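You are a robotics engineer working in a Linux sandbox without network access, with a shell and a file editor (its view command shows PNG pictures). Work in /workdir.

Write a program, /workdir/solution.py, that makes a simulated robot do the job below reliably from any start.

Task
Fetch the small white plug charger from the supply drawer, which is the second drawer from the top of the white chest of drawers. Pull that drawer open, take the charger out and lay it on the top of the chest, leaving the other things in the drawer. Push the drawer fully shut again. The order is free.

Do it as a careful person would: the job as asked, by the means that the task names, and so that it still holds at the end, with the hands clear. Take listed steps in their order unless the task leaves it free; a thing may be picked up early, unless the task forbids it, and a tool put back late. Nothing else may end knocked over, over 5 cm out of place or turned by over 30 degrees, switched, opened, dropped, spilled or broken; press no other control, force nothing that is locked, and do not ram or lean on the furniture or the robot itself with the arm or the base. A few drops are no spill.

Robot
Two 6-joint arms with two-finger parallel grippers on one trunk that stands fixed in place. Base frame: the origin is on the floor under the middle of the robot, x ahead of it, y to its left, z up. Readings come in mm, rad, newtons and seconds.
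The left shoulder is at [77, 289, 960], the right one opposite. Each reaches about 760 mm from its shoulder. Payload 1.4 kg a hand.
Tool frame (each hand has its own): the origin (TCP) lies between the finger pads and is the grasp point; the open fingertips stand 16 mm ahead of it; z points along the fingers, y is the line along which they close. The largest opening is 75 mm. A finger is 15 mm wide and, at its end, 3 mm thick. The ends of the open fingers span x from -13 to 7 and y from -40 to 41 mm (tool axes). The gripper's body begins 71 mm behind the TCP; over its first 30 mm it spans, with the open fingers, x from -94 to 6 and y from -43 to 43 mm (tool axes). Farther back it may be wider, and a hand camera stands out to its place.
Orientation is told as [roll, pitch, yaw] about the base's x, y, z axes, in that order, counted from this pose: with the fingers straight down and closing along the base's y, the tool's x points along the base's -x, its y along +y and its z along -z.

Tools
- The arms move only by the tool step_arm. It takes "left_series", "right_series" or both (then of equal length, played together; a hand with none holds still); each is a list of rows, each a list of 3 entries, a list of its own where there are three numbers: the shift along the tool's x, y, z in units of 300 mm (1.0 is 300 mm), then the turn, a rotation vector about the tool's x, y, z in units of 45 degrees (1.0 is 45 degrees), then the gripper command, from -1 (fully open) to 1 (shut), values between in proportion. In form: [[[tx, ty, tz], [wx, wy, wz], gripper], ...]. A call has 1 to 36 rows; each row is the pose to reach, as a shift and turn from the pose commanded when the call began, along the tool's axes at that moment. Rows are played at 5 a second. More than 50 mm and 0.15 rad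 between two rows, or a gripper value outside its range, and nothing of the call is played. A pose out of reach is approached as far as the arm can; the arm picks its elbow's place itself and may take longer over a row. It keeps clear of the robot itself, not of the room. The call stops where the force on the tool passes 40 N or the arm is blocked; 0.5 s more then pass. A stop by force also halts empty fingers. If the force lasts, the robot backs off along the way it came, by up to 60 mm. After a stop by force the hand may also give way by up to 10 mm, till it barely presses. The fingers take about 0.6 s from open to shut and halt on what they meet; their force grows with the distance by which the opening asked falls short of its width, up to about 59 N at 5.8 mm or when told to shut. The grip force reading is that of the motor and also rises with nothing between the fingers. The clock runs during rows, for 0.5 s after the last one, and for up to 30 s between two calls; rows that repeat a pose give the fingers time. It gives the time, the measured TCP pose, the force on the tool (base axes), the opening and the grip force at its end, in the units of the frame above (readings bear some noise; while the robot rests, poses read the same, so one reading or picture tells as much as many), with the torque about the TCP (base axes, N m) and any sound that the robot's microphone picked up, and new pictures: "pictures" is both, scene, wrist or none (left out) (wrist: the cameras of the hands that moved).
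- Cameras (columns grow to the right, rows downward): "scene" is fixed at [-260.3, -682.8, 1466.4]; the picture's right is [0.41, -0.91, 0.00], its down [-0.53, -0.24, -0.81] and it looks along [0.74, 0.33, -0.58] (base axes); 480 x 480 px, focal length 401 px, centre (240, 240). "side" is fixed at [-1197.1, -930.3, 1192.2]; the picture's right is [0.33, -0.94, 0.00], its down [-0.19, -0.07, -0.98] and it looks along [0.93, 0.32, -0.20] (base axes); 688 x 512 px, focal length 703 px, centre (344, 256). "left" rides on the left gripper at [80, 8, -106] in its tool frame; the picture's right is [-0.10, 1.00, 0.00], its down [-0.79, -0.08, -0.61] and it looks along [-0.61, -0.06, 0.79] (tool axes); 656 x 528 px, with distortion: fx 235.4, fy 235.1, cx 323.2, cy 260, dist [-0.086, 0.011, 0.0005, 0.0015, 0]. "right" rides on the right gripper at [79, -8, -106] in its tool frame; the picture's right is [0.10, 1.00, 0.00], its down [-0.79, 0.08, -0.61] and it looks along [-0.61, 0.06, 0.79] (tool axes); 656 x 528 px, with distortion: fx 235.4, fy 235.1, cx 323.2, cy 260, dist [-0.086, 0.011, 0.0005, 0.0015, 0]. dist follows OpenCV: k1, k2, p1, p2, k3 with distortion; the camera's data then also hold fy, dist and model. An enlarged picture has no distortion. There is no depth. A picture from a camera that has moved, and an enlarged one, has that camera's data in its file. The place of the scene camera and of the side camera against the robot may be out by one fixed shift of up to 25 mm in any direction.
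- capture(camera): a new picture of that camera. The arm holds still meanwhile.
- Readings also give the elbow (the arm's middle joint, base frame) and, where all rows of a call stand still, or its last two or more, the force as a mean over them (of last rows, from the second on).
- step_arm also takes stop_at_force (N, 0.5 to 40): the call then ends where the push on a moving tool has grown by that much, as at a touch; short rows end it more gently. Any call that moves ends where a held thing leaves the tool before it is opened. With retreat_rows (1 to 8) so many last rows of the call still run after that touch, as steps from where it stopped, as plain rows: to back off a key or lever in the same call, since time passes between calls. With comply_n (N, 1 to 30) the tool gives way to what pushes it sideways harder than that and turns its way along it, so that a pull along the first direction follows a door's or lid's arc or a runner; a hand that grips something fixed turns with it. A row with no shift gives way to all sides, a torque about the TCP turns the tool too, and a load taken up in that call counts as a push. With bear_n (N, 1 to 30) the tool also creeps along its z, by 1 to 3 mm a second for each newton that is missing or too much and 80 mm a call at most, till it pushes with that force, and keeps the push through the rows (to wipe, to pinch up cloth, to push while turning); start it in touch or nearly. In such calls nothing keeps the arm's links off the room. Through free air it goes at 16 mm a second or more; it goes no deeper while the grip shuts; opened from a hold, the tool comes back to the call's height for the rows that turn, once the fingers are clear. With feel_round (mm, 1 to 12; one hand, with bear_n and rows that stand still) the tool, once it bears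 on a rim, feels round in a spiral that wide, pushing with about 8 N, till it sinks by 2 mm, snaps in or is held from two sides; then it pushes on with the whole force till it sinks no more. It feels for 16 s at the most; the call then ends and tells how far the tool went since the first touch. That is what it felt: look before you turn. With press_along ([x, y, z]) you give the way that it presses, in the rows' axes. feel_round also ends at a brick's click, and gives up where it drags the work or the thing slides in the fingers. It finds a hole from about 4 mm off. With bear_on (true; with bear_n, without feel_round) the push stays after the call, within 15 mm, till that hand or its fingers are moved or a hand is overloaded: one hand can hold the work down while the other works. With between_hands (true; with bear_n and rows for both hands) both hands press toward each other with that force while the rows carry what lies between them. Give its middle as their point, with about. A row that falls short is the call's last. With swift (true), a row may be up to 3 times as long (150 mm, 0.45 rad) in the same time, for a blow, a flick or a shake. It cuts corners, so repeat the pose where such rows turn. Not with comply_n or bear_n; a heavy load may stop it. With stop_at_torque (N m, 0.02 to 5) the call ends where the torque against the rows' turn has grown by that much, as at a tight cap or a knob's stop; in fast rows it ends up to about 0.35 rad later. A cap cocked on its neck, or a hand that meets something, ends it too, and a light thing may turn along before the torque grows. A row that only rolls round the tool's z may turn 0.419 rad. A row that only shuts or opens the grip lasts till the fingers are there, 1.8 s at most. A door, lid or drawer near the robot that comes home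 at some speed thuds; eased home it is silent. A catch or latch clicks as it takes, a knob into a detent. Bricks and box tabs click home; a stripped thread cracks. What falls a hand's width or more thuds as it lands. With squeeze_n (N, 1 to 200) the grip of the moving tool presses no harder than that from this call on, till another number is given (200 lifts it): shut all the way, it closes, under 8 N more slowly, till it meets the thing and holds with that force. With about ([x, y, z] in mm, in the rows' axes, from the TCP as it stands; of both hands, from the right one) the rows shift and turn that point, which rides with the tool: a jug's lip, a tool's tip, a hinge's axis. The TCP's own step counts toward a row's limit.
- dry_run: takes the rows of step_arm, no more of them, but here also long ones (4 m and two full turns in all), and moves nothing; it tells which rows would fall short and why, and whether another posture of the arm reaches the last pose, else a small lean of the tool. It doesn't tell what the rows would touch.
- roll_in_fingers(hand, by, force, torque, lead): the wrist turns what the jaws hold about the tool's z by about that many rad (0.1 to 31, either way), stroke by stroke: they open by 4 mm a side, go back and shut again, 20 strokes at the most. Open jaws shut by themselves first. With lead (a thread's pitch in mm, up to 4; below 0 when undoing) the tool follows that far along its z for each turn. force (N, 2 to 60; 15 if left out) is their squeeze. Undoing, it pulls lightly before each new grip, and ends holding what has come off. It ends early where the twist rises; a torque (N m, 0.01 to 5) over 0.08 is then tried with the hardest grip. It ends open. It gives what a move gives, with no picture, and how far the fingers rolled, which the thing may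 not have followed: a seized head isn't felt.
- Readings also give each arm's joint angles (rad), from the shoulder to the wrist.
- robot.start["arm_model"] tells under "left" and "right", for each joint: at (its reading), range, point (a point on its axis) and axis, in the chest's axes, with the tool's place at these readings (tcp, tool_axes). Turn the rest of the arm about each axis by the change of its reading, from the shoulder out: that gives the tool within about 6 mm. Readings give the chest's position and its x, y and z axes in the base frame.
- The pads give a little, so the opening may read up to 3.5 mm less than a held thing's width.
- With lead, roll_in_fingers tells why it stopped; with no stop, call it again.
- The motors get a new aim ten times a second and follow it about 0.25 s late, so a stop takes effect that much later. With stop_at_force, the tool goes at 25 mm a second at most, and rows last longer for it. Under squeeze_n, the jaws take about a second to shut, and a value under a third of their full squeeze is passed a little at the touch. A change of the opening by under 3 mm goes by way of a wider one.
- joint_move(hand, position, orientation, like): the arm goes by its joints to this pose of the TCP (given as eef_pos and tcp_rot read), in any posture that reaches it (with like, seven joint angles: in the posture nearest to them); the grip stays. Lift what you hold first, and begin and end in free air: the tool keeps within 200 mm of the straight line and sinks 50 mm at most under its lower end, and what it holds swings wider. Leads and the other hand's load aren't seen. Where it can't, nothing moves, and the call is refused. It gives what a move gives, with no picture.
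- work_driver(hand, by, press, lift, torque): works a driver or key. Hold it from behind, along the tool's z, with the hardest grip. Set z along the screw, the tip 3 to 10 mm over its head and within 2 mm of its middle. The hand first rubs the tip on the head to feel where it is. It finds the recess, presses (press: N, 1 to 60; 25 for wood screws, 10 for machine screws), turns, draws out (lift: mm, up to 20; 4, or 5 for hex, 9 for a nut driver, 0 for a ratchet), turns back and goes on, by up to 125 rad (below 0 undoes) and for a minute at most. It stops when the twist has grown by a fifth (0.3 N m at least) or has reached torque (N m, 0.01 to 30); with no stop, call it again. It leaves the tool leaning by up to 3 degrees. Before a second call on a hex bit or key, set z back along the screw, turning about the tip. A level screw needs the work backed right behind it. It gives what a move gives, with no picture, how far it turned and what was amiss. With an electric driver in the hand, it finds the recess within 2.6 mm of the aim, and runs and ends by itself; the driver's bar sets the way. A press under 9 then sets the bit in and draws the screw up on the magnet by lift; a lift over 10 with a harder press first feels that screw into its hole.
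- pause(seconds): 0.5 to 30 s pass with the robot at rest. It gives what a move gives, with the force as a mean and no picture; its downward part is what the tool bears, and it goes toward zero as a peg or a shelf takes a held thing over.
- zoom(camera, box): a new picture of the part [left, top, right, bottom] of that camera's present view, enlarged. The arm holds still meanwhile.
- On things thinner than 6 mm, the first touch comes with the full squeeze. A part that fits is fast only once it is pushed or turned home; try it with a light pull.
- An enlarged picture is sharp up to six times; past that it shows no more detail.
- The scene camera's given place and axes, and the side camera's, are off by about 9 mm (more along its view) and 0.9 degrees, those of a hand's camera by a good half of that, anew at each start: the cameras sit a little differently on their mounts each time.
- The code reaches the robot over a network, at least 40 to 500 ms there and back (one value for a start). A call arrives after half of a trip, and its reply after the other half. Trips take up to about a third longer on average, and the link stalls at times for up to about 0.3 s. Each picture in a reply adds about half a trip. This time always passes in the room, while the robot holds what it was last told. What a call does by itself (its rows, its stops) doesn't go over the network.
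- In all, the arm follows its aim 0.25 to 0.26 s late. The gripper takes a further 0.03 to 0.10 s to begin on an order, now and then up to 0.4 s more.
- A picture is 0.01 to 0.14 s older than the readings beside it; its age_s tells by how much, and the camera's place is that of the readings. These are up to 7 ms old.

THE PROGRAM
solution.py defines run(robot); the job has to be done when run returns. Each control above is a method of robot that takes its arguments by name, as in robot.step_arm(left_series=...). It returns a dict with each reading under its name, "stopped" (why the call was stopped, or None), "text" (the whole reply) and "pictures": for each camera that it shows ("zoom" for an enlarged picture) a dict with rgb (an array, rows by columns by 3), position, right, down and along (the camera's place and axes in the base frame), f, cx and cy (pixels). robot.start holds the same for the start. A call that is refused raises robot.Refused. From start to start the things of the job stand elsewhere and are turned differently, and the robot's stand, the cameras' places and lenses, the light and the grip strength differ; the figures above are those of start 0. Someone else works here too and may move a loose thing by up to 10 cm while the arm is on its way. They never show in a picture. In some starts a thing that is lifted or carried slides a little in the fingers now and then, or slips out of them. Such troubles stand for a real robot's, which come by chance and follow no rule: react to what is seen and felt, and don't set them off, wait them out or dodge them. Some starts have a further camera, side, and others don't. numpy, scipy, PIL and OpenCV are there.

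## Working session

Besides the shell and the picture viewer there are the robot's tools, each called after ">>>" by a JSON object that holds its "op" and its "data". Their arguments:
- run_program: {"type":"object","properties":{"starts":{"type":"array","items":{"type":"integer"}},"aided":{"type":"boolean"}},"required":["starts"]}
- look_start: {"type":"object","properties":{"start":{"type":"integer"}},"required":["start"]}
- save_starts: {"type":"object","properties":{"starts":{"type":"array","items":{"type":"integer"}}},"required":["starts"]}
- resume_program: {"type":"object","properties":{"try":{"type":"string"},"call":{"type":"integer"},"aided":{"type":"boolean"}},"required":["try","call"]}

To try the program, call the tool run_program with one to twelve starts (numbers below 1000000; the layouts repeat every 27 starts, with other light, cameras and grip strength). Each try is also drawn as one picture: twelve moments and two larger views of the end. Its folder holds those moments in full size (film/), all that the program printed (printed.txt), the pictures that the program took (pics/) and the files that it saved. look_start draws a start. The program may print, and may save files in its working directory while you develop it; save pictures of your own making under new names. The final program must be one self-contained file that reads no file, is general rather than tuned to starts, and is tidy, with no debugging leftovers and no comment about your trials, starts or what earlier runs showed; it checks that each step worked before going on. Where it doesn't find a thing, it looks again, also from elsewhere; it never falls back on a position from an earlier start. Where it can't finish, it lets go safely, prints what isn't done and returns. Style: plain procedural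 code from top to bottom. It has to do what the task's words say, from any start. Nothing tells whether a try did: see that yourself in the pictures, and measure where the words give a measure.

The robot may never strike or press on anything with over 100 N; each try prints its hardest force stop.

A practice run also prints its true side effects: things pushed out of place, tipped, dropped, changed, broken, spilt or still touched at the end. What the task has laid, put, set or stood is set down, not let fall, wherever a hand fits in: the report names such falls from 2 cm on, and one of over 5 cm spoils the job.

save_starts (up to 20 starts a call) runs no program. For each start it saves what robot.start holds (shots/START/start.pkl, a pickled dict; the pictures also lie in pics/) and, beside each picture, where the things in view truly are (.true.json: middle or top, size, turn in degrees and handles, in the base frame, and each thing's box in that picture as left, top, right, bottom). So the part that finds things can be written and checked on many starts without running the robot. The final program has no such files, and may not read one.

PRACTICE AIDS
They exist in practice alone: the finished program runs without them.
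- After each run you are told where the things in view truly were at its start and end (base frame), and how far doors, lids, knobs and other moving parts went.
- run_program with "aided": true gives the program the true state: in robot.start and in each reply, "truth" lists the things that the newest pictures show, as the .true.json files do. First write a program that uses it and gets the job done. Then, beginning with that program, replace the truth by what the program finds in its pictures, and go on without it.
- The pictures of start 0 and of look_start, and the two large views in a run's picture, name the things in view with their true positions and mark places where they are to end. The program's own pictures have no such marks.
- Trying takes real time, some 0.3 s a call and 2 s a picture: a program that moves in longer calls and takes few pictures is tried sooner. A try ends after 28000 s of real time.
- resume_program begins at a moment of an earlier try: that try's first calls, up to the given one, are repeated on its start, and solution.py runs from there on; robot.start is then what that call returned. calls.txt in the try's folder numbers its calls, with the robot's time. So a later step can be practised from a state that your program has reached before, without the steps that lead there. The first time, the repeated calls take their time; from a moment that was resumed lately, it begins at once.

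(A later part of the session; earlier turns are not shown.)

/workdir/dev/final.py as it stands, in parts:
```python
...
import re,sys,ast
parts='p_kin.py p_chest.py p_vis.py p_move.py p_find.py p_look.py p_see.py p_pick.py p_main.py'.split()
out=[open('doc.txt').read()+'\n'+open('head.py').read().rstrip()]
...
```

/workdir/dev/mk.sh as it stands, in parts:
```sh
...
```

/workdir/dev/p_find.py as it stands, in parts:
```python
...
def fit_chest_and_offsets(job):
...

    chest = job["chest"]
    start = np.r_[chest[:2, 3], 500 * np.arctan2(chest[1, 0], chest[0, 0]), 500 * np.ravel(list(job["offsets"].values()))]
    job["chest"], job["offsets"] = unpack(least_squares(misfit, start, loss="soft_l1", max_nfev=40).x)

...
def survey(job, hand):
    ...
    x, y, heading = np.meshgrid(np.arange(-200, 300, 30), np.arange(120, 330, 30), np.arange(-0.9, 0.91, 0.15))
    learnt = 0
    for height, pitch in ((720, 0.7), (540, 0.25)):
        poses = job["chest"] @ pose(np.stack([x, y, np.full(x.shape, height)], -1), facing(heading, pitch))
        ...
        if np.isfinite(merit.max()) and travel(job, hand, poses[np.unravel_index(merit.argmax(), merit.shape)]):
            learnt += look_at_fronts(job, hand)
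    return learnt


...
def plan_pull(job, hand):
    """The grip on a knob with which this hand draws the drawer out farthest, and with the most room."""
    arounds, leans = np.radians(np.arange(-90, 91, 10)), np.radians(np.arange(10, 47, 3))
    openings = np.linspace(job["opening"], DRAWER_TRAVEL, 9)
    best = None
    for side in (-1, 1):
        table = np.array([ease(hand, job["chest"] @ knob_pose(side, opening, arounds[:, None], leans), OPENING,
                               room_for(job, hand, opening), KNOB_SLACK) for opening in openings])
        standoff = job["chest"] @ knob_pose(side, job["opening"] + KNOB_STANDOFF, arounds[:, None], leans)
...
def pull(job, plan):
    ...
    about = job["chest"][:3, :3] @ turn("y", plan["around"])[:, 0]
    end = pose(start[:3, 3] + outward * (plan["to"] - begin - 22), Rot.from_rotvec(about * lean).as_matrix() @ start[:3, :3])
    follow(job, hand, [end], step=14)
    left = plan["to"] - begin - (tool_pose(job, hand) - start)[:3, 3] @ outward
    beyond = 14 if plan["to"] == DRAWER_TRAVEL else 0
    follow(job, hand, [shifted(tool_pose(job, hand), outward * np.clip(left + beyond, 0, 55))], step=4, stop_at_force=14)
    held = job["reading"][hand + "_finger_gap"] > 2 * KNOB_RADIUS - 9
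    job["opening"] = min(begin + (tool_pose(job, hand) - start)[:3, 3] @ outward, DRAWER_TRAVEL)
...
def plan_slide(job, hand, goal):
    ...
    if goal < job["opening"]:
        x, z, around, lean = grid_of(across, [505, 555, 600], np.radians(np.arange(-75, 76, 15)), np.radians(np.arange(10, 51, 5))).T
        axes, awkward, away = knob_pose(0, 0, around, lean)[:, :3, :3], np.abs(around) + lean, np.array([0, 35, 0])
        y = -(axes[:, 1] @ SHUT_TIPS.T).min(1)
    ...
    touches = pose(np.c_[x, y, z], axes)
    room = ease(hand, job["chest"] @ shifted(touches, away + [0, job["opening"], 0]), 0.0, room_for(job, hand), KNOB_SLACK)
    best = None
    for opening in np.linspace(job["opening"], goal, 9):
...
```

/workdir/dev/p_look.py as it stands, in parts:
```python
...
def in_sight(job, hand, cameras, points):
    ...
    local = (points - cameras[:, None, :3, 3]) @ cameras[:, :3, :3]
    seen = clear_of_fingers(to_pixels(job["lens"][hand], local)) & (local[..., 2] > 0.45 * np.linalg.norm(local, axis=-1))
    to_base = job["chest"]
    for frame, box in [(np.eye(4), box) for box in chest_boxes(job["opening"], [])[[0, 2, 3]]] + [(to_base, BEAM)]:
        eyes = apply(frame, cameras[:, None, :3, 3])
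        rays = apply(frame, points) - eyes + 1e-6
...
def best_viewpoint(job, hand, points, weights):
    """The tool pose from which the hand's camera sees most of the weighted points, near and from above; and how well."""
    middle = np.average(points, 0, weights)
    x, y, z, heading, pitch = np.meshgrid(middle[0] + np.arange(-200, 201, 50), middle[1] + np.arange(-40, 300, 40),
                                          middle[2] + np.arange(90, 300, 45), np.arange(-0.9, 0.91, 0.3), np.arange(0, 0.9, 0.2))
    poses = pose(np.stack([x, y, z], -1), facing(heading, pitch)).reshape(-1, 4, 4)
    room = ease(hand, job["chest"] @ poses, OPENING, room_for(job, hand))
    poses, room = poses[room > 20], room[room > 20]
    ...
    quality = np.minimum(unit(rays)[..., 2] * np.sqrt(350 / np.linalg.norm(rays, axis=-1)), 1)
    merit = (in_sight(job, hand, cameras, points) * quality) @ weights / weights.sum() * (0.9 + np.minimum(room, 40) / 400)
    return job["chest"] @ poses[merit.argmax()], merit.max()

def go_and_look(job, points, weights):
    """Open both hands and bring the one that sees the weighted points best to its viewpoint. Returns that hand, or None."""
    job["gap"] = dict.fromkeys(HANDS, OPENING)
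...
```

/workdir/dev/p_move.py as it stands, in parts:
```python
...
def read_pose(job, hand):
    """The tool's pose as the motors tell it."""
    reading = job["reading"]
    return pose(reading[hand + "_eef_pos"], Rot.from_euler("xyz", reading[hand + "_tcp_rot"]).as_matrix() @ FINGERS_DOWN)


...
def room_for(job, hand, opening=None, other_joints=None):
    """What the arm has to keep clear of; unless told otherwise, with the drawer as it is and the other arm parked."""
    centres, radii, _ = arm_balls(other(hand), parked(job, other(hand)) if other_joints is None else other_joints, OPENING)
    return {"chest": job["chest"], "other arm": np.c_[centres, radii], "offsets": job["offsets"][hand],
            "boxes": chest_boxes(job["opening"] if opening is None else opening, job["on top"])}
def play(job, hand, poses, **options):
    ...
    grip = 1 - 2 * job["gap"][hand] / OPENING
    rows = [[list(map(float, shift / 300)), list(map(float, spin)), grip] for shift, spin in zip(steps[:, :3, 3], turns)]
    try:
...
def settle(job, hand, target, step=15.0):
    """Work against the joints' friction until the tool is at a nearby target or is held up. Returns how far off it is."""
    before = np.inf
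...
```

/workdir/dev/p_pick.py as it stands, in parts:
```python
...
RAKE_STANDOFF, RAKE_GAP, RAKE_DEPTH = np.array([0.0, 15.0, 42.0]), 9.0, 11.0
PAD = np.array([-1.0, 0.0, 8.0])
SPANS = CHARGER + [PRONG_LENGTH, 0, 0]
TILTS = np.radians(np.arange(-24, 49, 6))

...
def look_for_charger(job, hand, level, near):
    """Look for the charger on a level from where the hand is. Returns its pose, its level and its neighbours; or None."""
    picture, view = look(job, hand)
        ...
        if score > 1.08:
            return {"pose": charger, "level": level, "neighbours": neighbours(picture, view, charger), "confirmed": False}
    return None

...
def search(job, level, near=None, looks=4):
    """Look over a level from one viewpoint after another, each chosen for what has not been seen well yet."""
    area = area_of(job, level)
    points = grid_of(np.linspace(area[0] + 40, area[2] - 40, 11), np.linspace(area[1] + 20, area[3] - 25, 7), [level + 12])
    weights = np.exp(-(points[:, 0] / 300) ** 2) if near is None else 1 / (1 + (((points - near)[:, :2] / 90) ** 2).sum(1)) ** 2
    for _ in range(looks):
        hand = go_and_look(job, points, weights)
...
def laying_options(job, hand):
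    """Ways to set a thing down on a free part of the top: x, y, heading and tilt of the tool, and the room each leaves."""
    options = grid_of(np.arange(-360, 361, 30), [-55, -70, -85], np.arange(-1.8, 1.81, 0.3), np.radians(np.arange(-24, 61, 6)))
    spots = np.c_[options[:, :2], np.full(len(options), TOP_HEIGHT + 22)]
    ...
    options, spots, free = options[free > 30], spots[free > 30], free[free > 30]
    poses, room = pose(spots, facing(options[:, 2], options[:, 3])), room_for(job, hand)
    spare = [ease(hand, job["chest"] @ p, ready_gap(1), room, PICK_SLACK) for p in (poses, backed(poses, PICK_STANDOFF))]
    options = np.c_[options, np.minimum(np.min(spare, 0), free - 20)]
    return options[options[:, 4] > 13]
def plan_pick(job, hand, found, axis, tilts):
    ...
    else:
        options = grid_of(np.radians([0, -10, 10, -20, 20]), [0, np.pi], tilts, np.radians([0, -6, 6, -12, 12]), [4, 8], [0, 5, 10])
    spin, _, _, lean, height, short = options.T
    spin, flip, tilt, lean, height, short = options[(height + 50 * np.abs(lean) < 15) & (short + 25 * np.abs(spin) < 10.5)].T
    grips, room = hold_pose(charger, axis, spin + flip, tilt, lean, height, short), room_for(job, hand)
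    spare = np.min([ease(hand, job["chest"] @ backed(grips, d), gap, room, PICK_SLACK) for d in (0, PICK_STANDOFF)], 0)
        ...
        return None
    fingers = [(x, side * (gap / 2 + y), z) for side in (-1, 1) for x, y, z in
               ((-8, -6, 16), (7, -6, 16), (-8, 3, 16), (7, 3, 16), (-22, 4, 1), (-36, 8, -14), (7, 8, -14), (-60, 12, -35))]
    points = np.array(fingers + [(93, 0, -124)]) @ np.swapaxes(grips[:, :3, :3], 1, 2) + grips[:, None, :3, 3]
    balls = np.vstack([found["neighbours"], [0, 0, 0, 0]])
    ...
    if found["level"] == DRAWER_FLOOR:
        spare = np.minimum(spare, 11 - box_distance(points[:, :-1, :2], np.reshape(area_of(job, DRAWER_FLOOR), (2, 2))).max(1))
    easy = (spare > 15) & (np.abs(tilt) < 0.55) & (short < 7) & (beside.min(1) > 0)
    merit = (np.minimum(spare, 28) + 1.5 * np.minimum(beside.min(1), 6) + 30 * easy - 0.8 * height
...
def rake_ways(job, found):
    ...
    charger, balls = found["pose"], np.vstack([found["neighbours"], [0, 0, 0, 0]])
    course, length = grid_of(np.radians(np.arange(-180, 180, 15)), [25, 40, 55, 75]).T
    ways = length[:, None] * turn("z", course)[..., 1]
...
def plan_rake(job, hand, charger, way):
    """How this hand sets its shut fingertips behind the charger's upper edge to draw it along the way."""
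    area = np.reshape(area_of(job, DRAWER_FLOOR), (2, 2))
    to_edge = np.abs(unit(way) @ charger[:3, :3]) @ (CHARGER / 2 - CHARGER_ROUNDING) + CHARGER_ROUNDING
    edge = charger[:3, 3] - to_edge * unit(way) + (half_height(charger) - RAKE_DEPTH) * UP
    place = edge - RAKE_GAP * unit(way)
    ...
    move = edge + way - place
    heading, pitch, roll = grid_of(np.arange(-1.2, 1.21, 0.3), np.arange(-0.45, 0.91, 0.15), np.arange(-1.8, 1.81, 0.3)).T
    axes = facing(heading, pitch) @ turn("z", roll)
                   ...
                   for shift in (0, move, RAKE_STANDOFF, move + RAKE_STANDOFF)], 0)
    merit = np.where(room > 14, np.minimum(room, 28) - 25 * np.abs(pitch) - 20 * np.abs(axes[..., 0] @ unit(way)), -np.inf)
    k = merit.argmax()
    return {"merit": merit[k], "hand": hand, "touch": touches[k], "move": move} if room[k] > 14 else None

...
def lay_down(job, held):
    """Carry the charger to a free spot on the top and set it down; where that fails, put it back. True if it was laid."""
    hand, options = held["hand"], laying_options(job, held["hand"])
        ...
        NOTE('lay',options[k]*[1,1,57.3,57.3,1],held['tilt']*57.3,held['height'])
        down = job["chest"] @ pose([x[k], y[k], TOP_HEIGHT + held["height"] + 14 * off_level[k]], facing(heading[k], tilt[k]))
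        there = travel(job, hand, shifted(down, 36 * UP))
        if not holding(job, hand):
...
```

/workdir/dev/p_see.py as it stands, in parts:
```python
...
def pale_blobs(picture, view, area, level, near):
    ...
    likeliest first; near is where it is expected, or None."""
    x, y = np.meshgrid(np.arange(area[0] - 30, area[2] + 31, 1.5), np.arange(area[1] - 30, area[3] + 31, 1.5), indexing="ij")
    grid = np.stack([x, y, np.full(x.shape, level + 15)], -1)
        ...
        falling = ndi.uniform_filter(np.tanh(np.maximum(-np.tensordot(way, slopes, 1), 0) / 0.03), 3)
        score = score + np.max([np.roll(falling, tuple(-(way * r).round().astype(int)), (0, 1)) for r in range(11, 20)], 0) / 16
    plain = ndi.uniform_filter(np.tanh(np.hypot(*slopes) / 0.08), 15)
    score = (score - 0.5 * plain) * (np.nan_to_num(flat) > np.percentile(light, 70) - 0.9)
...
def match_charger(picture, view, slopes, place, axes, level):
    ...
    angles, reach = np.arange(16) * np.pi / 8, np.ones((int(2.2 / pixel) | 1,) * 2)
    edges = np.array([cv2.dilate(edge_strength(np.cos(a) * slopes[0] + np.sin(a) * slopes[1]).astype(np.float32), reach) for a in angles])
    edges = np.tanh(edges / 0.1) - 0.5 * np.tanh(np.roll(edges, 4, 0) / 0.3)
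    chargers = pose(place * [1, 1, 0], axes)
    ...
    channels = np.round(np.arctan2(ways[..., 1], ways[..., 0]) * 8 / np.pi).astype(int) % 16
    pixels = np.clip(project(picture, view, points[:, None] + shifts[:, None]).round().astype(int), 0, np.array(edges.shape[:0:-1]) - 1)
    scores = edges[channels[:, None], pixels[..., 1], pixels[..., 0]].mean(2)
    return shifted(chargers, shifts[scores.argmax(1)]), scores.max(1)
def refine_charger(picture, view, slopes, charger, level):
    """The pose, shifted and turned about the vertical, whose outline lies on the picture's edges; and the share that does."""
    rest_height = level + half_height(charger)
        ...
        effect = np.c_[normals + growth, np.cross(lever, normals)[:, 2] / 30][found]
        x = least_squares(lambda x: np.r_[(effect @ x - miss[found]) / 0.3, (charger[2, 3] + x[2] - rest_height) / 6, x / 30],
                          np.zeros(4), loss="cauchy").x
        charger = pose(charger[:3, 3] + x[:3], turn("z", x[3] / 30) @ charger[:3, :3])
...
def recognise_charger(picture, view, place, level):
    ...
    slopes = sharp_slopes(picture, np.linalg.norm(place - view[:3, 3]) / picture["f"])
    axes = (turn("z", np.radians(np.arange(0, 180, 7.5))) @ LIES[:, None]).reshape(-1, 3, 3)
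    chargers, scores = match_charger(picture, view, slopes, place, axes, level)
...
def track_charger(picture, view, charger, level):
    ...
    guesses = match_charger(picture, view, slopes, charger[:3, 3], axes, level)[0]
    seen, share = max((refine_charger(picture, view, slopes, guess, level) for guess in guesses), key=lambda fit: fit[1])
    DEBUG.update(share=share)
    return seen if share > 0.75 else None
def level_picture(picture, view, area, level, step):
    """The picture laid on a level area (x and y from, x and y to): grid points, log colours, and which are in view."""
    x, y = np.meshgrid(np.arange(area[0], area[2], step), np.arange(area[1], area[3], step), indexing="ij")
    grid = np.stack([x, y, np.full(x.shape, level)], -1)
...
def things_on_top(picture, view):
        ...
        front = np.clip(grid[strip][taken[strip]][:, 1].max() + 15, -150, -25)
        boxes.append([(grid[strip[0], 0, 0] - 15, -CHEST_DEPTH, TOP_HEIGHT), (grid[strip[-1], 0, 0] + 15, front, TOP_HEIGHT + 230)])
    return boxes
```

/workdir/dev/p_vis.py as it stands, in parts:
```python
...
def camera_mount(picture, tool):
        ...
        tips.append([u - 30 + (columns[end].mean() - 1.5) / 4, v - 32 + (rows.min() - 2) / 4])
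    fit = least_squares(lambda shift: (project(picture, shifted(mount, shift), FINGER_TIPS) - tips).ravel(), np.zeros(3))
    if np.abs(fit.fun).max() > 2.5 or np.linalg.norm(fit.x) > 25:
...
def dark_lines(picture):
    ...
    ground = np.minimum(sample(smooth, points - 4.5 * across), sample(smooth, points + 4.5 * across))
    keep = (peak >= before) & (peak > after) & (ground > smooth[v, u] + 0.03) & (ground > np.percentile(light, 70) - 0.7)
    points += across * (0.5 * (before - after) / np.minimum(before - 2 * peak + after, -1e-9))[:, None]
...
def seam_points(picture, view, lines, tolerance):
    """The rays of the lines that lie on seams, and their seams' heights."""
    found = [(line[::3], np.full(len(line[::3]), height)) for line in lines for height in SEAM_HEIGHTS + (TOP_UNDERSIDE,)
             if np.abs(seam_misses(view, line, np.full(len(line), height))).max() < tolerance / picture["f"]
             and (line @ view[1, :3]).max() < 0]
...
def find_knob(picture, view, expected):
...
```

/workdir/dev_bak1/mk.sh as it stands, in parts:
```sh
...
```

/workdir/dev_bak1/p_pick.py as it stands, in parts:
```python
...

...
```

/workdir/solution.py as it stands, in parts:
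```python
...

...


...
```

```bash
cd /workdir/dev; mkdir -p ../dev_bak2 && cp p_*.py dbg.py ../dev_bak2/; cat > ed.py <<'E'
def sub(f,*pairs):
    s=open(f).read()
    for a,b in zip(pairs[::2],pairs[1::2]):
        assert s.count(a)==1,(f,a,s.count(a))
        s=s.replace(a,b)
    open(f,'w').write(s)
E
python3 - <<'E'
from ed import sub
sub('p_kin.py',
'''(-110, -135, -160, -185)] + [(93,''','''(-110, -135, -160, -185)]
             + [(93,''',
'''        centres.append(np.array(balls, float)[:, :3] @ np.swapaxes(frame[..., :3, :3], -1, -2) + frame[..., None, :3, 3])
''','''        turned = np.array(balls, float)[:, :3] @ np.swapaxes(frame[..., :3, :3], -1, -2)
        centres.append(turned + frame[..., None, :3, 3])
''',
'''    shoulder, elbow, pitch = np.moveaxis(np.cumsum(joints[..., 1:4], -1), -1, 0)
    return SHOULDER_OUT + UPPER_ARM * np.sin(shoulder) + FOREARM * np.sin(elbow - FOREARM_BEND) + WRIST_LINK * np.sin(pitch)
''','''    pitches = np.cumsum(joints[..., 1:4], -1) - [0, FOREARM_BEND, 0]
    return SHOULDER_OUT + np.sin(pitches) @ [UPPER_ARM, FOREARM, WRIST_LINK]
''')
sub('p_vis.py',
'least_squares(lambda shift: (project(picture, shifted(mount, shift), FINGER_TIPS)','least_squares(lambda x: (project(picture, shifted(mount, x), FINGER_TIPS)',
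'(ground > smooth[v, u] + 0.03) & (ground > np.percentile(light, 70) - 0.7)','(ground > np.maximum(smooth[v, u] + 0.03, np.percentile(light, 70) - 0.7))',
'''height)) for line in lines for height in SEAM''','''height))
             for line in lines for height in SEAM''',
'''        rim = rim + mean_over(slope, (np.abs(radius - KNOB_RADIUS) < 1.3) & (np.abs(np.sin(angle - direction)) < 0.14)) / 12
    score = rim + 0.5 * mean_over(rough, radius < KNOB_RADIUS + 1) - 0.5 * mean_over(rough, (radius > 22) & (radius < 28))
''','''        arcs = (np.abs(radius - KNOB_RADIUS) < 1.3) & (np.abs(np.sin(angle - direction)) < 0.14)
        rim = rim + mean_over(slope, arcs) / 12
    score = rim + (mean_over(rough, radius < KNOB_RADIUS + 1) - mean_over(rough, (radius > 22) & (radius < 28))) / 2
''')
sub('p_move.py',
'''    reading = job["reading"]
    return pose(reading[hand + "_eef_pos"], Rot.from_euler("xyz", reading[hand + "_tcp_rot"]).as_matrix() @ FINGERS_DOWN)
''','''    axes = Rot.from_euler("xyz", job["reading"][hand + "_tcp_rot"]).as_matrix() @ FINGERS_DOWN
    return pose(job["reading"][hand + "_eef_pos"], axes)
''',
'''    centres, radii, _ = arm_balls(other(hand), parked(job, other(hand)) if other_joints is None else other_joints, OPENING)
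''','''    other_joints = parked(job, other(hand)) if other_joints is None else other_joints
    centres, radii, _ = arm_balls(other(hand), other_joints, OPENING)
''',
'[[list(map(float, shift / 300)), list(map(float, spin)), grip]','[[(shift / 300).tolist(), spin.tolist(), float(grip)]',
"until the tool is at a nearby target or is held up. Returns how far off it is.","until the tool is at a nearby target or held up. Returns how far off it is.")
sub('p_find.py',
'''    chest = job["chest"]
    start = np.r_[chest[:2, 3], 500 * np.arctan2(chest[1, 0], chest[0, 0]), 500 * np.ravel(list(job["offsets"].values()))]
''','''    heading = np.arctan2(job["chest"][1, 0], job["chest"][0, 0])
    start = np.r_[job["chest"][:2, 3], 500 * heading, 500 * np.ravel(list(job["offsets"].values()))]
''',
'''    end = pose(start[:3, 3] + outward * (plan["to"] - begin - 22), Rot.from_rotvec(about * lean).as_matrix() @ start[:3, :3])
    follow(job, hand, [end], step=14)
''','''    axes = Rot.from_rotvec(about * lean).as_matrix() @ start[:3, :3]
    follow(job, hand, [pose(start[:3, 3] + outward * (plan["to"] - begin - 22), axes)], step=14)
''',
'''    follow(job, hand, [shifted(tool_pose(job, hand), outward * np.clip(left + beyond, 0, 55))], step=4, stop_at_force=14)
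''','''    end = shifted(tool_pose(job, hand), outward * np.clip(left + beyond, 0, 55))
    follow(job, hand, [end], step=4, stop_at_force=14)
''',
'''        x, z, around, lean = grid_of(across, [505, 555, 600], np.radians(np.arange(-75, 76, 15)), np.radians(np.arange(10, 51, 5))).T
''','''        x, z, around, lean = grid_of(across, [505, 555, 600], degrees(-75, 75, 15), degrees(10, 50, 5)).T
''',
'''    room = ease(hand, job["chest"] @ shifted(touches, away + [0, job["opening"], 0]), 0.0, room_for(job, hand), KNOB_SLACK)
''','''    standoffs = job["chest"] @ shifted(touches, away + [0, job["opening"], 0])
    room = ease(hand, standoffs, 0.0, room_for(job, hand), KNOB_SLACK)
''',
'np.radians(np.arange(-90, 91, 10)), np.radians(np.arange(10, 47, 3))','degrees(-90, 90, 10), degrees(10, 46, 3)',
'''    learnt = 0
''','',
'''            learnt += look_at_fronts(job, hand)
    return learnt
''','''            look_at_fronts(job, hand)
''')
sub('p_kin.py','''def turn(axis, angle):''','''def degrees(first, last, step):
    """Angles in rad, from the first to the last in steps, these given in degrees."""
    return np.radians(np.arange(first, last + step / 2, step))


def turn(axis, angle):''')
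sub('p_look.py',
'''    seen = clear_of_fingers(to_pixels(job["lens"][hand], local)) & (local[..., 2] > 0.45 * np.linalg.norm(local, axis=-1))
    to_base = job["chest"]
    for frame, box in [(np.eye(4), box) for box in chest_boxes(job["opening"], [])[[0, 2, 3]]] + [(to_base, BEAM)]:
''','''    seen = clear_of_fingers(to_pixels(job["lens"][hand], local)) & (unit(local)[..., 2] > 0.45)
    for frame, box in [(np.eye(4), box) for box in chest_boxes(job["opening"], [])[[0, 2, 3]]] + [(job["chest"], BEAM)]:
''',
"The tool pose from which the hand's camera sees most of the weighted points, near and from above; and how well.","The tool pose from which the hand sees most of the weighted points, near and from above; and how well.",
'''    middle = np.average(points, 0, weights)
    x, y, z, heading, pitch = np.meshgrid(middle[0] + np.arange(-200, 201, 50), middle[1] + np.arange(-40, 300, 40),
                                          middle[2] + np.arange(90, 300, 45), np.arange(-0.9, 0.91, 0.3), np.arange(0, 0.9, 0.2))
    poses = pose(np.stack([x, y, z], -1), facing(heading, pitch)).reshape(-1, 4, 4)
''','''    options = grid_of(np.arange(-200, 201, 50), np.arange(-40, 300, 40), np.arange(90, 300, 45),
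                      np.arange(-0.9, 0.91, 0.3), np.arange(0, 0.9, 0.2))
    poses = pose(np.average(points, 0, weights) + options[:, :3], facing(options[:, 3], options[:, 4]))
''',
'''    merit = (in_sight(job, hand, cameras, points) * quality) @ weights / weights.sum() * (0.9 + np.minimum(room, 40) / 400)
''','''    merit = np.average(in_sight(job, hand, cameras, points) * quality, 1, weights) * (0.9 + np.minimum(room, 40) / 400)
''',
"Open both hands and bring the one that sees the weighted points best to its viewpoint. Returns that hand, or None.","Bring the hand that sees the weighted points best to its viewpoint, open. Returns that hand, or None.")
sub('p_see.py',
'''    for side in (-1, 1):
        prong = apply(charger, grid_of(CHARGER[0] / 2 + np.arange(7, PRONG_LENGTH - 1, 2.0), [side * PRONG_OFFSET], [0.0]))
''','''    for y in (-PRONG_OFFSET, PRONG_OFFSET):
        prong = apply(charger, grid_of(CHARGER[0] / 2 + np.arange(7, PRONG_LENGTH - 1, 2.0), [y], [0.0]))
''',
'''np.meshgrid(np.arange(area[0] - 30, area[2] + 31, 1.5), np.arange(area[1] - 30, area[3] + 31, 1.5), indexing="ij")''','''np.mgrid[area[0] - 30:area[2] + 31:1.5, area[1] - 30:area[3] + 31:1.5]''',
'''        score = score + np.max([np.roll(falling, tuple(-(way * r).round().astype(int)), (0, 1)) for r in range(11, 20)], 0) / 16
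''','''        rims = [np.roll(falling, tuple(-(way * radius).round().astype(int)), (0, 1)) for radius in range(11, 20)]
        score = score + np.max(rims, 0) / 16
''',
'''    edges = np.array([cv2.dilate(edge_strength(np.cos(a) * slopes[0] + np.sin(a) * slopes[1]).astype(np.float32), reach) for a in angles])
''','''    strengths = [edge_strength(np.cos(angle) * slopes[0] + np.sin(angle) * slopes[1]) for angle in angles]
    edges = np.array([cv2.dilate(strength.astype(np.float32), reach) for strength in strengths])
''',
'''    pixels = np.clip(project(picture, view, points[:, None] + shifts[:, None]).round().astype(int), 0, np.array(edges.shape[:0:-1]) - 1)
''','''    pixels = project(picture, view, points[:, None] + shifts[:, None]).round().astype(int)
    pixels = np.clip(pixels, 0, np.array(edges.shape[:0:-1]) - 1)
''',
"The pose, shifted and turned about the vertical, whose outline lies on the picture's edges; and the share that does.","The pose, shifted and turned about the vertical, whose outline lies on edges; and the share that does.",
'''        x = least_squares(lambda x: np.r_[(effect @ x - miss[found]) / 0.3, (charger[2, 3] + x[2] - rest_height) / 6, x / 30],
''','''        hover = charger[2, 3] - rest_height
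        x = least_squares(lambda x: np.r_[(effect @ x - miss[found]) / 0.3, (hover + x[2]) / 6, x / 30],
''',
'''    seen, share = max((refine_charger(picture, view, slopes, guess, level) for guess in guesses), key=lambda fit: fit[1])
''','''    fits = [refine_charger(picture, view, slopes, guess, level) for guess in guesses]
    seen, share = max(fits, key=lambda fit: fit[1])
''',
'''        boxes.append([(grid[strip[0], 0, 0] - 15, -CHEST_DEPTH, TOP_HEIGHT), (grid[strip[-1], 0, 0] + 15, front, TOP_HEIGHT + 230)])
''','''        first, last = grid[strip[[0, -1]], 0, 0]
        boxes.append([(first - 15, -CHEST_DEPTH, TOP_HEIGHT), (last + 15, front, TOP_HEIGHT + 230)])
''',
'np.radians(np.arange(0, 180, 7.5))','degrees(0, 172.5, 7.5)',
'''np.meshgrid(np.arange(area[0], area[2], step), np.arange(area[1], area[3], step), indexing="ij")''','''np.mgrid[area[0]:area[2]:step, area[1]:area[3]:step]''')
sub('p_pick.py',
"Look for the charger on a level from where the hand is. Returns its pose, its level and its neighbours; or None.","Look for the charger on a level from where the hand is. Returns its pose, level and neighbours; or None.",
'''            return {"pose": charger, "level": level, "neighbours": neighbours(picture, view, charger), "confirmed": False}
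''','''            return {"pose": charger, "level": level, "neighbours": neighbours(picture, view, charger)}
''',
'''    area = area_of(job, level)
    points = grid_of(np.linspace(area[0] + 40, area[2] - 40, 11), np.linspace(area[1] + 20, area[3] - 25, 7), [level + 12])
    weights = np.exp(-(points[:, 0] / 300) ** 2) if near is None else 1 / (1 + (((points - near)[:, :2] / 90) ** 2).sum(1)) ** 2
''','''    x0, y0, x1, y1 = area_of(job, level)
    points = grid_of(np.linspace(x0 + 40, x1 - 40, 11), np.linspace(y0 + 20, y1 - 25, 7), [level + 12])
    if near is None:
        weights = np.exp(-(points[:, 0] / 300) ** 2)
    else:
        weights = 1 / (1 + (((points - near)[:, :2] / 90) ** 2).sum(1)) ** 2
''',
"Ways to set a thing down on a free part of the top: x, y, heading and tilt of the tool, and the room each leaves.","Ways to set a thing down on a free part of the top: the tool's x, y, heading and tilt, and the room left.",
'np.radians(np.arange(-24, 61, 6))','degrees(-24, 60, 6)',
'np.radians(np.arange(-24, 49, 6))','degrees(-24, 48, 6)',
'np.radians(np.arange(-180, 180, 15))','degrees(-180, 165, 15)',
'''    poses, room = pose(spots, facing(options[:, 2], options[:, 3])), room_for(job, hand)
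    spare = [ease(hand, job["chest"] @ p, ready_gap(1), room, PICK_SLACK) for p in (poses, backed(poses, PICK_STANDOFF))]
''','''    poses, room = job["chest"] @ pose(spots, facing(options[:, 2], options[:, 3])), room_for(job, hand)
    spare = [ease(hand, backed(poses, distance), ready_gap(1), room, PICK_SLACK) for distance in (0, PICK_STANDOFF)]
''',
'grid_of(np.radians([0, -10, 10, -20, 20]), [0, np.pi], tilts, np.radians([0, -6, 6, -12, 12]), [4, 8], [0, 5, 10])','grid_of(degrees(-20, 20, 10), [0, np.pi], tilts, degrees(-12, 12, 6), [4, 8], [0, 5, 10])',
'''    spin, flip, tilt, lean, height, short = options[(height + 50 * np.abs(lean) < 15) & (short + 25 * np.abs(spin) < 10.5)].T
''','''    firm = (height + 50 * np.abs(lean) < 15) & (short + 25 * np.abs(spin) < 10.5)
    spin, flip, tilt, lean, height, short = options[firm].T
''',
'''    fingers = [(x, side * (gap / 2 + y), z) for side in (-1, 1) for x, y, z in
               ((-8, -6, 16), (7, -6, 16), (-8, 3, 16), (7, 3, 16), (-22, 4, 1), (-36, 8, -14), (7, 8, -14), (-60, 12, -35))]
''','''    fingers = [(x, side * (gap / 2 + y), z) for side in (-1, 1) for x, y, z in FINGER_POINTS]
''',
'''PAD = np''','''FINGER_POINTS = ((-8, -6, 16), (7, -6, 16), (-8, 3, 16), (7, 3, 16),
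                 (-22, 4, 1), (-36, 8, -14), (7, 8, -14), (-60, 12, -35))
PAD = np''',
'''        spare = np.minimum(spare, 11 - box_distance(points[:, :-1, :2], np.reshape(area_of(job, DRAWER_FLOOR), (2, 2))).max(1))
''','''        area = np.reshape(area_of(job, DRAWER_FLOOR), (2, 2))
        spare = np.minimum(spare, 11 - box_distance(points[:, :-1, :2], area).max(1))
''',
'grid_of(np.arange(-1.2, 1.21, 0.3), np.arange(-0.45, 0.91, 0.15), np.arange(-1.8, 1.81, 0.3)).T','grid_of(np.linspace(-1.2, 1.2, 9), np.linspace(-0.45, 0.9, 10), degrees(-102, 102, 17)).T',
'''    merit = np.where(room > 14, np.minimum(room, 28) - 25 * np.abs(pitch) - 20 * np.abs(axes[..., 0] @ unit(way)), -np.inf)
    k = merit.argmax()
''','''    merit = np.minimum(room, 28) - 25 * np.abs(pitch) - 20 * np.abs(axes[..., 0] @ unit(way))
    k = np.where(room > 14, merit, -np.inf).argmax()
''',
"Carry the charger to a free spot on the top and set it down; where that fails, put it back. True if it was laid.","Carry the charger to a free spot on the top and set it down, or else put it back. True if it was laid.",
'''        down = job["chest"] @ pose([x[k], y[k], TOP_HEIGHT + held["height"] + 14 * off_level[k]], facing(heading[k], tilt[k]))
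''','''        z = TOP_HEIGHT + held["height"] + 14 * off_level[k]
        down = job["chest"] @ pose([x[k], y[k], z], facing(heading[k], tilt[k]))
''')
E
./mk.sh p_main.py; python3 final.py; awk 'length>120{print NR": "length}' ../solution.py; python3 - <<'E'
from tu import *
d=load(sorted(glob.glob('../runs/019_start67/*_zoom.pkl'))[0]); job=d['job']; d['C']=job['C']; v=view_of(d)
c,s=recognise_charger(d['picture'],v,d['place'],DRAWER_FLOOR); print(c[:3,3],s,track_charger(d['picture'],v,c,DRAWER_FLOOR) is not None)
V=in_chest(job,camera_now(job,d['hand'])); f={'pose':c,'level':DRAWER_FLOOR,'neighbours':neighbours(d['full'],V,c)}
print(pale_blobs(d['full'],V,area_of(job,DRAWER_FLOOR),DRAWER_FLOOR,None)[:1],choose_grip(job,f),choose_rake(job,f)['move'])
E
```

```text
unused [] lines 1482 long 1
338: 121
[161.3  13.6 506.4] 1.3 True
[[162.   11.5 508. ]] None [-59.4  59.4   0. ]
```

>>> {"op": "run_program", "data": {"starts": [1001,1005,1012,1018,1023,2002,2009,2014,2021,3003], "aided": false}}

```text
start 1001: the program ran to its end; ended at 214 s after 90 calls; force stops 0; side effects: none; picture: runs/020_start1001/film.png
truly, at the start (base frame, mm): second white chest drawer middle [561.0, -349.0, 527.0], slid to 0.0 (shut 0.0, open 343.0); white chest top top [609.0, -397.0, 820.0], turned -135.0 degrees; measuring jug middle [587.0, -361.0, 892.0], turned -115.0 degrees; tea towel middle [362.0, -503.0, 823.0], its own corners [[501.0, -472.0, 821.0], [497.0, -467.0, 823.0], [491.0, -474.0, 824.0], [492.0, -477.0, 825.0]], 27% lying open
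truly, at the end (base frame, mm): second white chest drawer middle [561.0, -349.0, 527.0], slid to -0.0 (shut 0.0, open 343.0); plug charger middle [602.0, -182.0, 832.0], turned -173.0 degrees; white chest top top [609.0, -397.0, 820.0], turned -135.0 degrees; tea towel middle [362.0, -503.0, 823.0], its own corners [[501.0, -472.0, 821.0], [497.0, -467.0, 823.0], [491.0, -474.0, 824.0], [492.0, -477.0, 825.0]], 27% lying open; measuring jug middle [587.0, -361.0, 892.0], turned -115.0 degrees; mug middle [445.0, -700.0, 867.0], turned 175.0 degrees
truly, parts that move: second white chest drawer slides from 0 (shut) to 343 (open) mm: 0 at the start, 0 to 343 on the way, -0 at the end; top white chest drawer slides from 0 (shut) to 343 (open) mm: 0 at the start, 0 to 0 on the way, 0 at the end; third white chest drawer slides from 0 (shut) to 343 (open) mm: 0 at the start, 0 to 0 on the way, 0 at the end; bottom white chest drawer slides from 0 (shut) to 343 (open) mm: 0 at the start, 0 to 0 on the way, 0 at the end

start 1005: the program ran to its end; ended at 204 s after 80 calls; force stops 0; side effects: none; picture: runs/020_start1005/film.png
truly, at the start (base frame, mm): second white chest drawer middle [526.0, -314.0, 527.0], slid to 0.0 (shut 0.0, open 343.0); white chest top top [573.0, -361.0, 820.0], turned -135.0 degrees; tea towel middle [327.0, -467.0, 823.0], its own corners [[465.0, -437.0, 821.0], [461.0, -431.0, 823.0], [456.0, -438.0, 824.0], [457.0, -442.0, 825.0]], 27% lying open; measuring jug middle [551.0, -325.0, 892.0], turned -115.0 degrees; top white chest drawer middle [527.0, -315.0, 696.0], slid to 0.0 (shut 0.0, open 343.0); mug middle [410.0, -665.0, 867.0], turned 175.0 degrees
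truly, at the end (base frame, mm): second white chest drawer middle [526.0, -314.0, 527.0], slid to -0.0 (shut 0.0, open 343.0); plug charger middle [568.0, -151.0, 832.0], turned 134.0 degrees; white chest top top [573.0, -361.0, 820.0], turned -135.0 degrees; tea towel middle [327.0, -467.0, 823.0], its own corners [[465.0, -437.0, 821.0], [461.0, -431.0, 823.0], [456.0, -438.0, 824.0], [457.0, -442.0, 825.0]], 27% lying open; measuring jug middle [551.0, -325.0, 892.0], turned -115.0 degrees
truly, parts that move: second white chest drawer slides from 0 (shut) to 343 (open) mm: 0 at the start, 0 to 343 on the way, -0 at the end; top white chest drawer slides from 0 (shut) to 343 (open) mm: 0 at the start, 0 to 0 on the way, 0 at the end; third white chest drawer slides from 0 (shut) to 343 (open) mm: 0 at the start, 0 to 0 on the way, 0 at the end; bottom white chest drawer slides from 0 (shut) to 343 (open) mm: 0 at the start, 0 to 0 on the way, 0 at the end

start 1012: the program ran to its end; ended at 231 s after 103 calls; force stops 0; side effects: none; picture: runs/020_start1012/film.png
truly, at the start (base frame, mm): second white chest drawer middle [455.0, -526.0, 527.0], slid to 0.0 (shut 0.0, open 343.0); white chest top top [503.0, -573.0, 820.0], turned -135.0 degrees; measuring jug middle [481.0, -537.0, 892.0], turned -115.0 degrees; tea towel middle [256.0, -680.0, 823.0], its own corners [[395.0, -649.0, 821.0], [391.0, -643.0, 823.0], [385.0, -650.0, 824.0], [386.0, -654.0, 825.0]], 27% lying open; top white chest drawer middle [456.0, -527.0, 696.0], slid to 0.0 (shut 0.0, open 343.0)
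truly, at the end (base frame, mm): second white chest drawer middle [455.0, -526.0, 527.0], slid to -0.0 (shut 0.0, open 343.0); plug charger middle [553.0, -365.0, 832.0], turned -44.0 degrees; white chest top top [503.0, -573.0, 820.0], turned -135.0 degrees; measuring jug middle [481.0, -537.0, 892.0], turned -115.0 degrees; tea towel middle [256.0, -680.0, 823.0], its own corners [[395.0, -649.0, 821.0], [391.0, -643.0, 823.0], [385.0, -650.0, 824.0], [386.0, -654.0, 825.0]], 27% lying open; top white chest drawer middle [456.0, -527.0, 696.0], slid to 0.0 (shut 0.0, open 343.0)
truly, parts that move: second white chest drawer slides from 0 (shut) to 343 (open) mm: 0 at the start, 0 to 343 on the way, -0 at the end; top white chest drawer slides from 0 (shut) to 343 (open) mm: 0 at the start, 0 to 0 on the way, 0 at the end; third white chest drawer slides from 0 (shut) to 343 (open) mm: 0 at the start, 0 to 0 on the way, 0 at the end; bottom white chest drawer slides from 0 (shut) to 343 (open) mm: 0 at the start, 0 to 0 on the way, 0 at the end

start 1018: the program ran to its end; ended at 258 s after 98 calls; force stops 0; side effects: none; picture: runs/020_start1018/film.png
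truly, at the start (base frame, mm): second white chest drawer middle [526.0, -314.0, 527.0], slid to 0.0 (shut 0.0, open 343.0); white chest top top [573.0, -361.0, 820.0], turned -135.0 degrees; measuring jug middle [551.0, -325.0, 892.0], turned -115.0 degrees; tea towel middle [327.0, -467.0, 823.0], its own corners [[465.0, -437.0, 821.0], [461.0, -431.0, 823.0], [456.0, -438.0, 824.0], [457.0, -442.0, 825.0]], 27% lying open; top white chest drawer middle [527.0, -315.0, 696.0], slid to 0.0 (shut 0.0, open 343.0)
truly, at the end (base frame, mm): second white chest drawer middle [526.0, -314.0, 527.0], slid to -0.0 (shut 0.0, open 343.0); plug charger middle [722.0, -404.0, 505.0], turned 143.0 degrees; white chest top top [573.0, -361.0, 820.0], turned -135.0 degrees; tea towel middle [327.0, -467.0, 823.0], its own corners [[465.0, -437.0, 821.0], [461.0, -431.0, 823.0], [456.0, -438.0, 824.0], [457.0, -442.0, 825.0]], 27% lying open; measuring jug middle [551.0, -325.0, 892.0], turned -115.0 degrees; mug middle [410.0, -665.0, 867.0], turned 175.0 degrees; top white chest drawer middle [527.0, -315.0, 696.0], slid to 0.0 (shut 0.0, open 343.0)
truly, parts that move: second white chest drawer slides from 0 (shut) to 343 (open) mm: 0 at the start, 0 to 343 on the way, -0 at the end; top white chest drawer slides from 0 (shut) to 343 (open) mm: 0 at the start, 0 to 0 on the way, 0 at the end; third white chest drawer slides from 0 (shut) to 343 (open) mm: 0 at the start, 0 to 0 on the way, 0 at the end; bottom white chest drawer slides from 0 (shut) to 343 (open) mm: 0 at the start, 0 to 0 on the way, 0 at the end
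Not done: the charger is not on the top.

start 1023: the program ran to its end; ended at 204 s after 81 calls; force stops 0; side effects: none; picture: runs/020_start1023/film.png
truly, at the start (base frame, mm): second white chest drawer middle [526.0, -314.0, 527.0], slid to 0.0 (shut 0.0, open 343.0); white chest top top [573.0, -361.0, 820.0], turned -135.0 degrees; measuring jug middle [551.0, -325.0, 892.0], turned -115.0 degrees; tea towel middle [327.0, -467.0, 823.0], its own corners [[465.0, -437.0, 821.0], [461.0, -431.0, 823.0], [456.0, -438.0, 824.0], [457.0, -442.0, 825.0]], 27% lying open; top white chest drawer middle [527.0, -315.0, 696.0], slid to 0.0 (shut 0.0, open 343.0)
truly, at the end (base frame, mm): second white chest drawer middle [526.0, -314.0, 527.0], slid to -0.0 (shut 0.0, open 343.0); plug charger middle [587.0, -131.0, 832.0], turned 21.0 degrees; white chest top top [573.0, -361.0, 820.0], turned -135.0 degrees; tea towel middle [327.0, -467.0, 823.0], its own corners [[465.0, -437.0, 821.0], [461.0, -431.0, 823.0], [456.0, -438.0, 824.0], [457.0, -442.0, 825.0]], 27% lying open; measuring jug middle [551.0, -325.0, 892.0], turned -115.0 degrees; mug middle [410.0, -665.0, 867.0], turned 175.0 degrees; top white chest drawer middle [527.0, -315.0, 696.0], slid to 0.0 (shut 0.0, open 343.0)
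truly, parts that move: second white chest drawer slides from 0 (shut) to 343 (open) mm: 0 at the start, 0 to 343 on the way, -0 at the end; top white chest drawer slides from 0 (shut) to 343 (open) mm: 0 at the start, 0 to 0 on the way, 0 at the end; third white chest drawer slides from 0 (shut) to 343 (open) mm: 0 at the start, 0 to 0 on the way, 0 at the end; bottom white chest drawer slides from 0 (shut) to 343 (open) mm: 0 at the start, 0 to 0 on the way, 0 at the end

start 2002: the program ran to its end; ended at 225 s after 85 calls; force stops 0; side effects: none; picture: runs/020_start2002/film.png
truly, at the start (base frame, mm): second white chest drawer middle [561.0, -349.0, 527.0], slid to 0.0 (shut 0.0, open 343.0); white chest top top [609.0, -397.0, 820.0], turned -135.0 degrees; measuring jug middle [587.0, -361.0, 892.0], turned -115.0 degrees; tea towel middle [362.0, -503.0, 823.0], its own corners [[501.0, -472.0, 821.0], [497.0, -467.0, 823.0], [491.0, -474.0, 824.0], [492.0, -477.0, 825.0]], 27% lying open; top white chest drawer middle [562.0, -350.0, 696.0], slid to 0.0 (shut 0.0, open 343.0)
truly, at the end (base frame, mm): second white chest drawer middle [561.0, -349.0, 527.0], slid to -0.0 (shut 0.0, open 343.0); plug charger middle [616.0, -179.0, 832.0], turned -10.0 degrees; white chest top top [609.0, -397.0, 820.0], turned -135.0 degrees; tea towel middle [362.0, -503.0, 823.0], its own corners [[501.0, -472.0, 821.0], [497.0, -467.0, 823.0], [491.0, -474.0, 824.0], [492.0, -477.0, 825.0]], 27% lying open; measuring jug middle [587.0, -361.0, 892.0], turned -115.0 degrees; mug middle [445.0, -700.0, 867.0], turned 175.0 degrees
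truly, parts that move: second white chest drawer slides from 0 (shut) to 343 (open) mm: 0 at the start, 0 to 343 on the way, -0 at the end; top white chest drawer slides from 0 (shut) to 343 (open) mm: 0 at the start, 0 to 0 on the way, 0 at the end; third white chest drawer slides from 0 (shut) to 343 (open) mm: 0 at the start, 0 to 0 on the way, 0 at the end; bottom white chest drawer slides from 0 (shut) to 343 (open) mm: 0 at the start, 0 to 0 on the way, 0 at the end

start 2009: the program ran to its end; ended at 276 s after 112 calls; force stops 0; side effects: none; picture: runs/020_start2009/film.png
truly, at the start (base frame, mm): second white chest drawer middle [526.0, -314.0, 527.0], slid to 0.0 (shut 0.0, open 343.0); white chest top top [573.0, -361.0, 820.0], turned -135.0 degrees; measuring jug middle [551.0, -325.0, 892.0], turned -115.0 degrees; tea towel middle [327.0, -467.0, 823.0], its own corners [[465.0, -437.0, 821.0], [461.0, -431.0, 823.0], [456.0, -438.0, 824.0], [457.0, -442.0, 825.0]], 27% lying open; top white chest drawer middle [527.0, -315.0, 696.0], slid to 0.0 (shut 0.0, open 343.0)
truly, at the end (base frame, mm): second white chest drawer middle [526.0, -314.0, 527.0], slid to -0.0 (shut 0.0, open 343.0); plug charger middle [628.0, -93.0, 832.0], turned 8.0 degrees; white chest top top [573.0, -361.0, 820.0], turned -135.0 degrees; tea towel middle [327.0, -467.0, 823.0], its own corners [[465.0, -437.0, 821.0], [461.0, -431.0, 823.0], [456.0, -438.0, 824.0], [457.0, -442.0, 825.0]], 27% lying open; measuring jug middle [551.0, -325.0, 892.0], turned -115.0 degrees; mug middle [410.0, -665.0, 867.0], turned 175.0 degrees; top white chest drawer middle [527.0, -315.0, 696.0], slid to -0.0 (shut 0.0, open 343.0)
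truly, parts that move: second white chest drawer slides from 0 (shut) to 343 (open) mm: 0 at the start, 0 to 343 on the way, -0 at the end; top white chest drawer slides from 0 (shut) to 343 (open) mm: 0 at the start, 0 to 0 on the way, -0 at the end; third white chest drawer slides from 0 (shut) to 343 (open) mm: 0 at the start, 0 to 0 on the way, 0 at the end; bottom white chest drawer slides from 0 (shut) to 343 (open) mm: 0 at the start, 0 to 0 on the way, 0 at the end

start 2014: the program ran to its end; ended at 256 s after 88 calls; force stops 0; side effects: none; picture: runs/020_start2014/film.png
truly, at the start (base frame, mm): second white chest drawer middle [561.0, -349.0, 527.0], slid to 0.0 (shut 0.0, open 343.0); white chest top top [609.0, -397.0, 820.0], turned -135.0 degrees; measuring jug middle [587.0, -361.0, 892.0], turned -115.0 degrees; tea towel middle [362.0, -503.0, 823.0], its own corners [[501.0, -472.0, 821.0], [497.0, -467.0, 823.0], [491.0, -474.0, 824.0], [492.0, -477.0, 825.0]], 27% lying open; top white chest drawer middle [562.0, -350.0, 696.0], slid to 0.0 (shut 0.0, open 343.0)
truly, at the end (base frame, mm): second white chest drawer middle [561.0, -349.0, 527.0], slid to -0.0 (shut 0.0, open 343.0); plug charger middle [601.0, -177.0, 832.0], turned -172.0 degrees; white chest top top [609.0, -397.0, 820.0], turned -135.0 degrees; tea towel middle [362.0, -503.0, 823.0], its own corners [[501.0, -472.0, 821.0], [497.0, -467.0, 823.0], [491.0, -474.0, 824.0], [492.0, -477.0, 825.0]], 27% lying open; measuring jug middle [587.0, -361.0, 892.0], turned -115.0 degrees; mug middle [445.0, -700.0, 867.0], turned 175.0 degrees
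truly, parts that move: second white chest drawer slides from 0 (shut) to 343 (open) mm: 0 at the start, 0 to 343 on the way, -0 at the end; top white chest drawer slides from 0 (shut) to 343 (open) mm: 0 at the start, 0 to 0 on the way, 0 at the end; third white chest drawer slides from 0 (shut) to 343 (open) mm: 0 at the start, 0 to 0 on the way, 0 at the end; bottom white chest drawer slides from 0 (shut) to 343 (open) mm: 0 at the start, 0 to 0 on the way, 0 at the end

start 2021: the program ran to its end; ended at 168 s after 65 calls; force stops 0; side effects: none; picture: runs/020_start2021/film.png
truly, at the start (base frame, mm): second white chest drawer middle [491.0, -349.0, 527.0], slid to 0.0 (shut 0.0, open 343.0); white chest top top [538.0, -397.0, 820.0], turned -135.0 degrees; measuring jug middle [516.0, -361.0, 892.0], turned -115.0 degrees; tea towel middle [291.0, -503.0, 823.0], its own corners [[430.0, -472.0, 821.0], [426.0, -467.0, 823.0], [420.0, -474.0, 824.0], [421.0, -477.0, 825.0]], 27% lying open; top white chest drawer middle [491.0, -350.0, 696.0], slid to 0.0 (shut 0.0, open 343.0); long grain rice box middle [742.0, -304.0, 905.0], turned -130.0 degrees
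truly, at the end (base frame, mm): second white chest drawer middle [491.0, -349.0, 527.0], slid to -0.0 (shut 0.0, open 343.0); plug charger middle [564.0, -172.0, 832.0], turned -44.0 degrees; white chest top top [538.0, -397.0, 820.0], turned -135.0 degrees; measuring jug middle [516.0, -361.0, 892.0], turned -115.0 degrees; tea towel middle [291.0, -503.0, 823.0], its own corners [[430.0, -472.0, 821.0], [426.0, -467.0, 823.0], [420.0, -474.0, 824.0], [421.0, -477.0, 825.0]], 27% lying open
truly, parts that move: second white chest drawer slides from 0 (shut) to 343 (open) mm: 0 at the start, 0 to 343 on the way, -0 at the end; top white chest drawer slides from 0 (shut) to 343 (open) mm: 0 at the start, 0 to 0 on the way, 0 at the end; third white chest drawer slides from 0 (shut) to 343 (open) mm: 0 at the start, 0 to 0 on the way, 0 at the end; bottom white chest drawer slides from 0 (shut) to 343 (open) mm: 0 at the start, 0 to 0 on the way, 0 at the end

start 3003: the program ran to its end; ended at 206 s after 79 calls; force stops 0; side effects: none; picture: runs/020_start3003/film.png
truly, at the start (base frame, mm): second white chest drawer middle [526.0, -314.0, 527.0], slid to 0.0 (shut 0.0, open 343.0); white chest top top [573.0, -361.0, 820.0], turned -135.0 degrees; measuring jug middle [551.0, -325.0, 892.0], turned -115.0 degrees; tea towel middle [327.0, -467.0, 823.0], its own corners [[465.0, -437.0, 821.0], [461.0, -431.0, 823.0], [456.0, -438.0, 824.0], [457.0, -442.0, 825.0]], 27% lying open; top white chest drawer middle [527.0, -315.0, 696.0], slid to 0.0 (shut 0.0, open 343.0)
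truly, at the end (base frame, mm): second white chest drawer middle [526.0, -314.0, 527.0], slid to -0.0 (shut 0.0, open 343.0); plug charger middle [545.0, -171.0, 832.0], turned 137.0 degrees; white chest top top [573.0, -361.0, 820.0], turned -135.0 degrees; tea towel middle [327.0, -467.0, 823.0], its own corners [[465.0, -437.0, 821.0], [461.0, -431.0, 823.0], [456.0, -438.0, 824.0], [457.0, -442.0, 825.0]], 27% lying open; measuring jug middle [551.0, -325.0, 892.0], turned -115.0 degrees
truly, parts that move: second white chest drawer slides from 0 (shut) to 343 (open) mm: 0 at the start, 0 to 343 on the way, -0 at the end; top white chest drawer slides from 0 (shut) to 343 (open) mm: 0 at the start, 0 to 0 on the way, 0 at the end; third white chest drawer slides from 0 (shut) to 343 (open) mm: 0 at the start, 0 to 0 on the way, 0 at the end; bottom white chest drawer slides from 0 (shut) to 343 (open) mm: 0 at the start, 0 to 0 on the way, 0 at the end
```

```bash
cd /workdir/dev; cp ../solution.py ../good_020.py; ./mk.sh p_main.py; wc -l ../runs/020_start1018/calls.txt; sed -n '28,70p' ../runs/020_start1018/calls.txt | cut -c1-60 | paste -sd' ' | cut -c1-1800
```

```text
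98 ../runs/020_start1018/calls.txt
28 80.1 s zoom 29 88.1 s step_arm 30 88.2 s capture 31 88.2 s zoom 32 89.7 s step_arm 33 91.9 s step_arm 34 95.0 s step_arm 35 96.5 s step_arm 36 98.1 s step_arm 37 98.8 s step_arm 38 107.9 s step_arm 39 107.9 s capture 40 108.1 s zoom 41 115.5 s step_arm 42 115.6 s capture 43 115.7 s zoom 44 117.4 s step_arm 45 119.6 s step_arm 46 123.3 s step_arm 47 124.9 s step_arm 48 126.5 s step_arm 49 135.1 s step_arm 50 135.1 s capture 51 135.4 s zoom 52 142.9 s step_arm 53 143.0 s capture 54 143.1 s zoom 55 144.6 s step_arm 56 146.8 s step_arm 57 150.3 s step_arm 58 151.9 s step_arm 59 153.4 s step_arm 60 154.2 s step_arm 61 163.2 s step_arm 62 163.3 s capture 63 163.5 s zoom 64 171.1 s step_arm 65 171.1 s capture 66 171.2 s zoom 67 172.7 s step_arm 68 174.9 s step_arm 69 178.6 s step_arm 70 180.2 s step_arm
```

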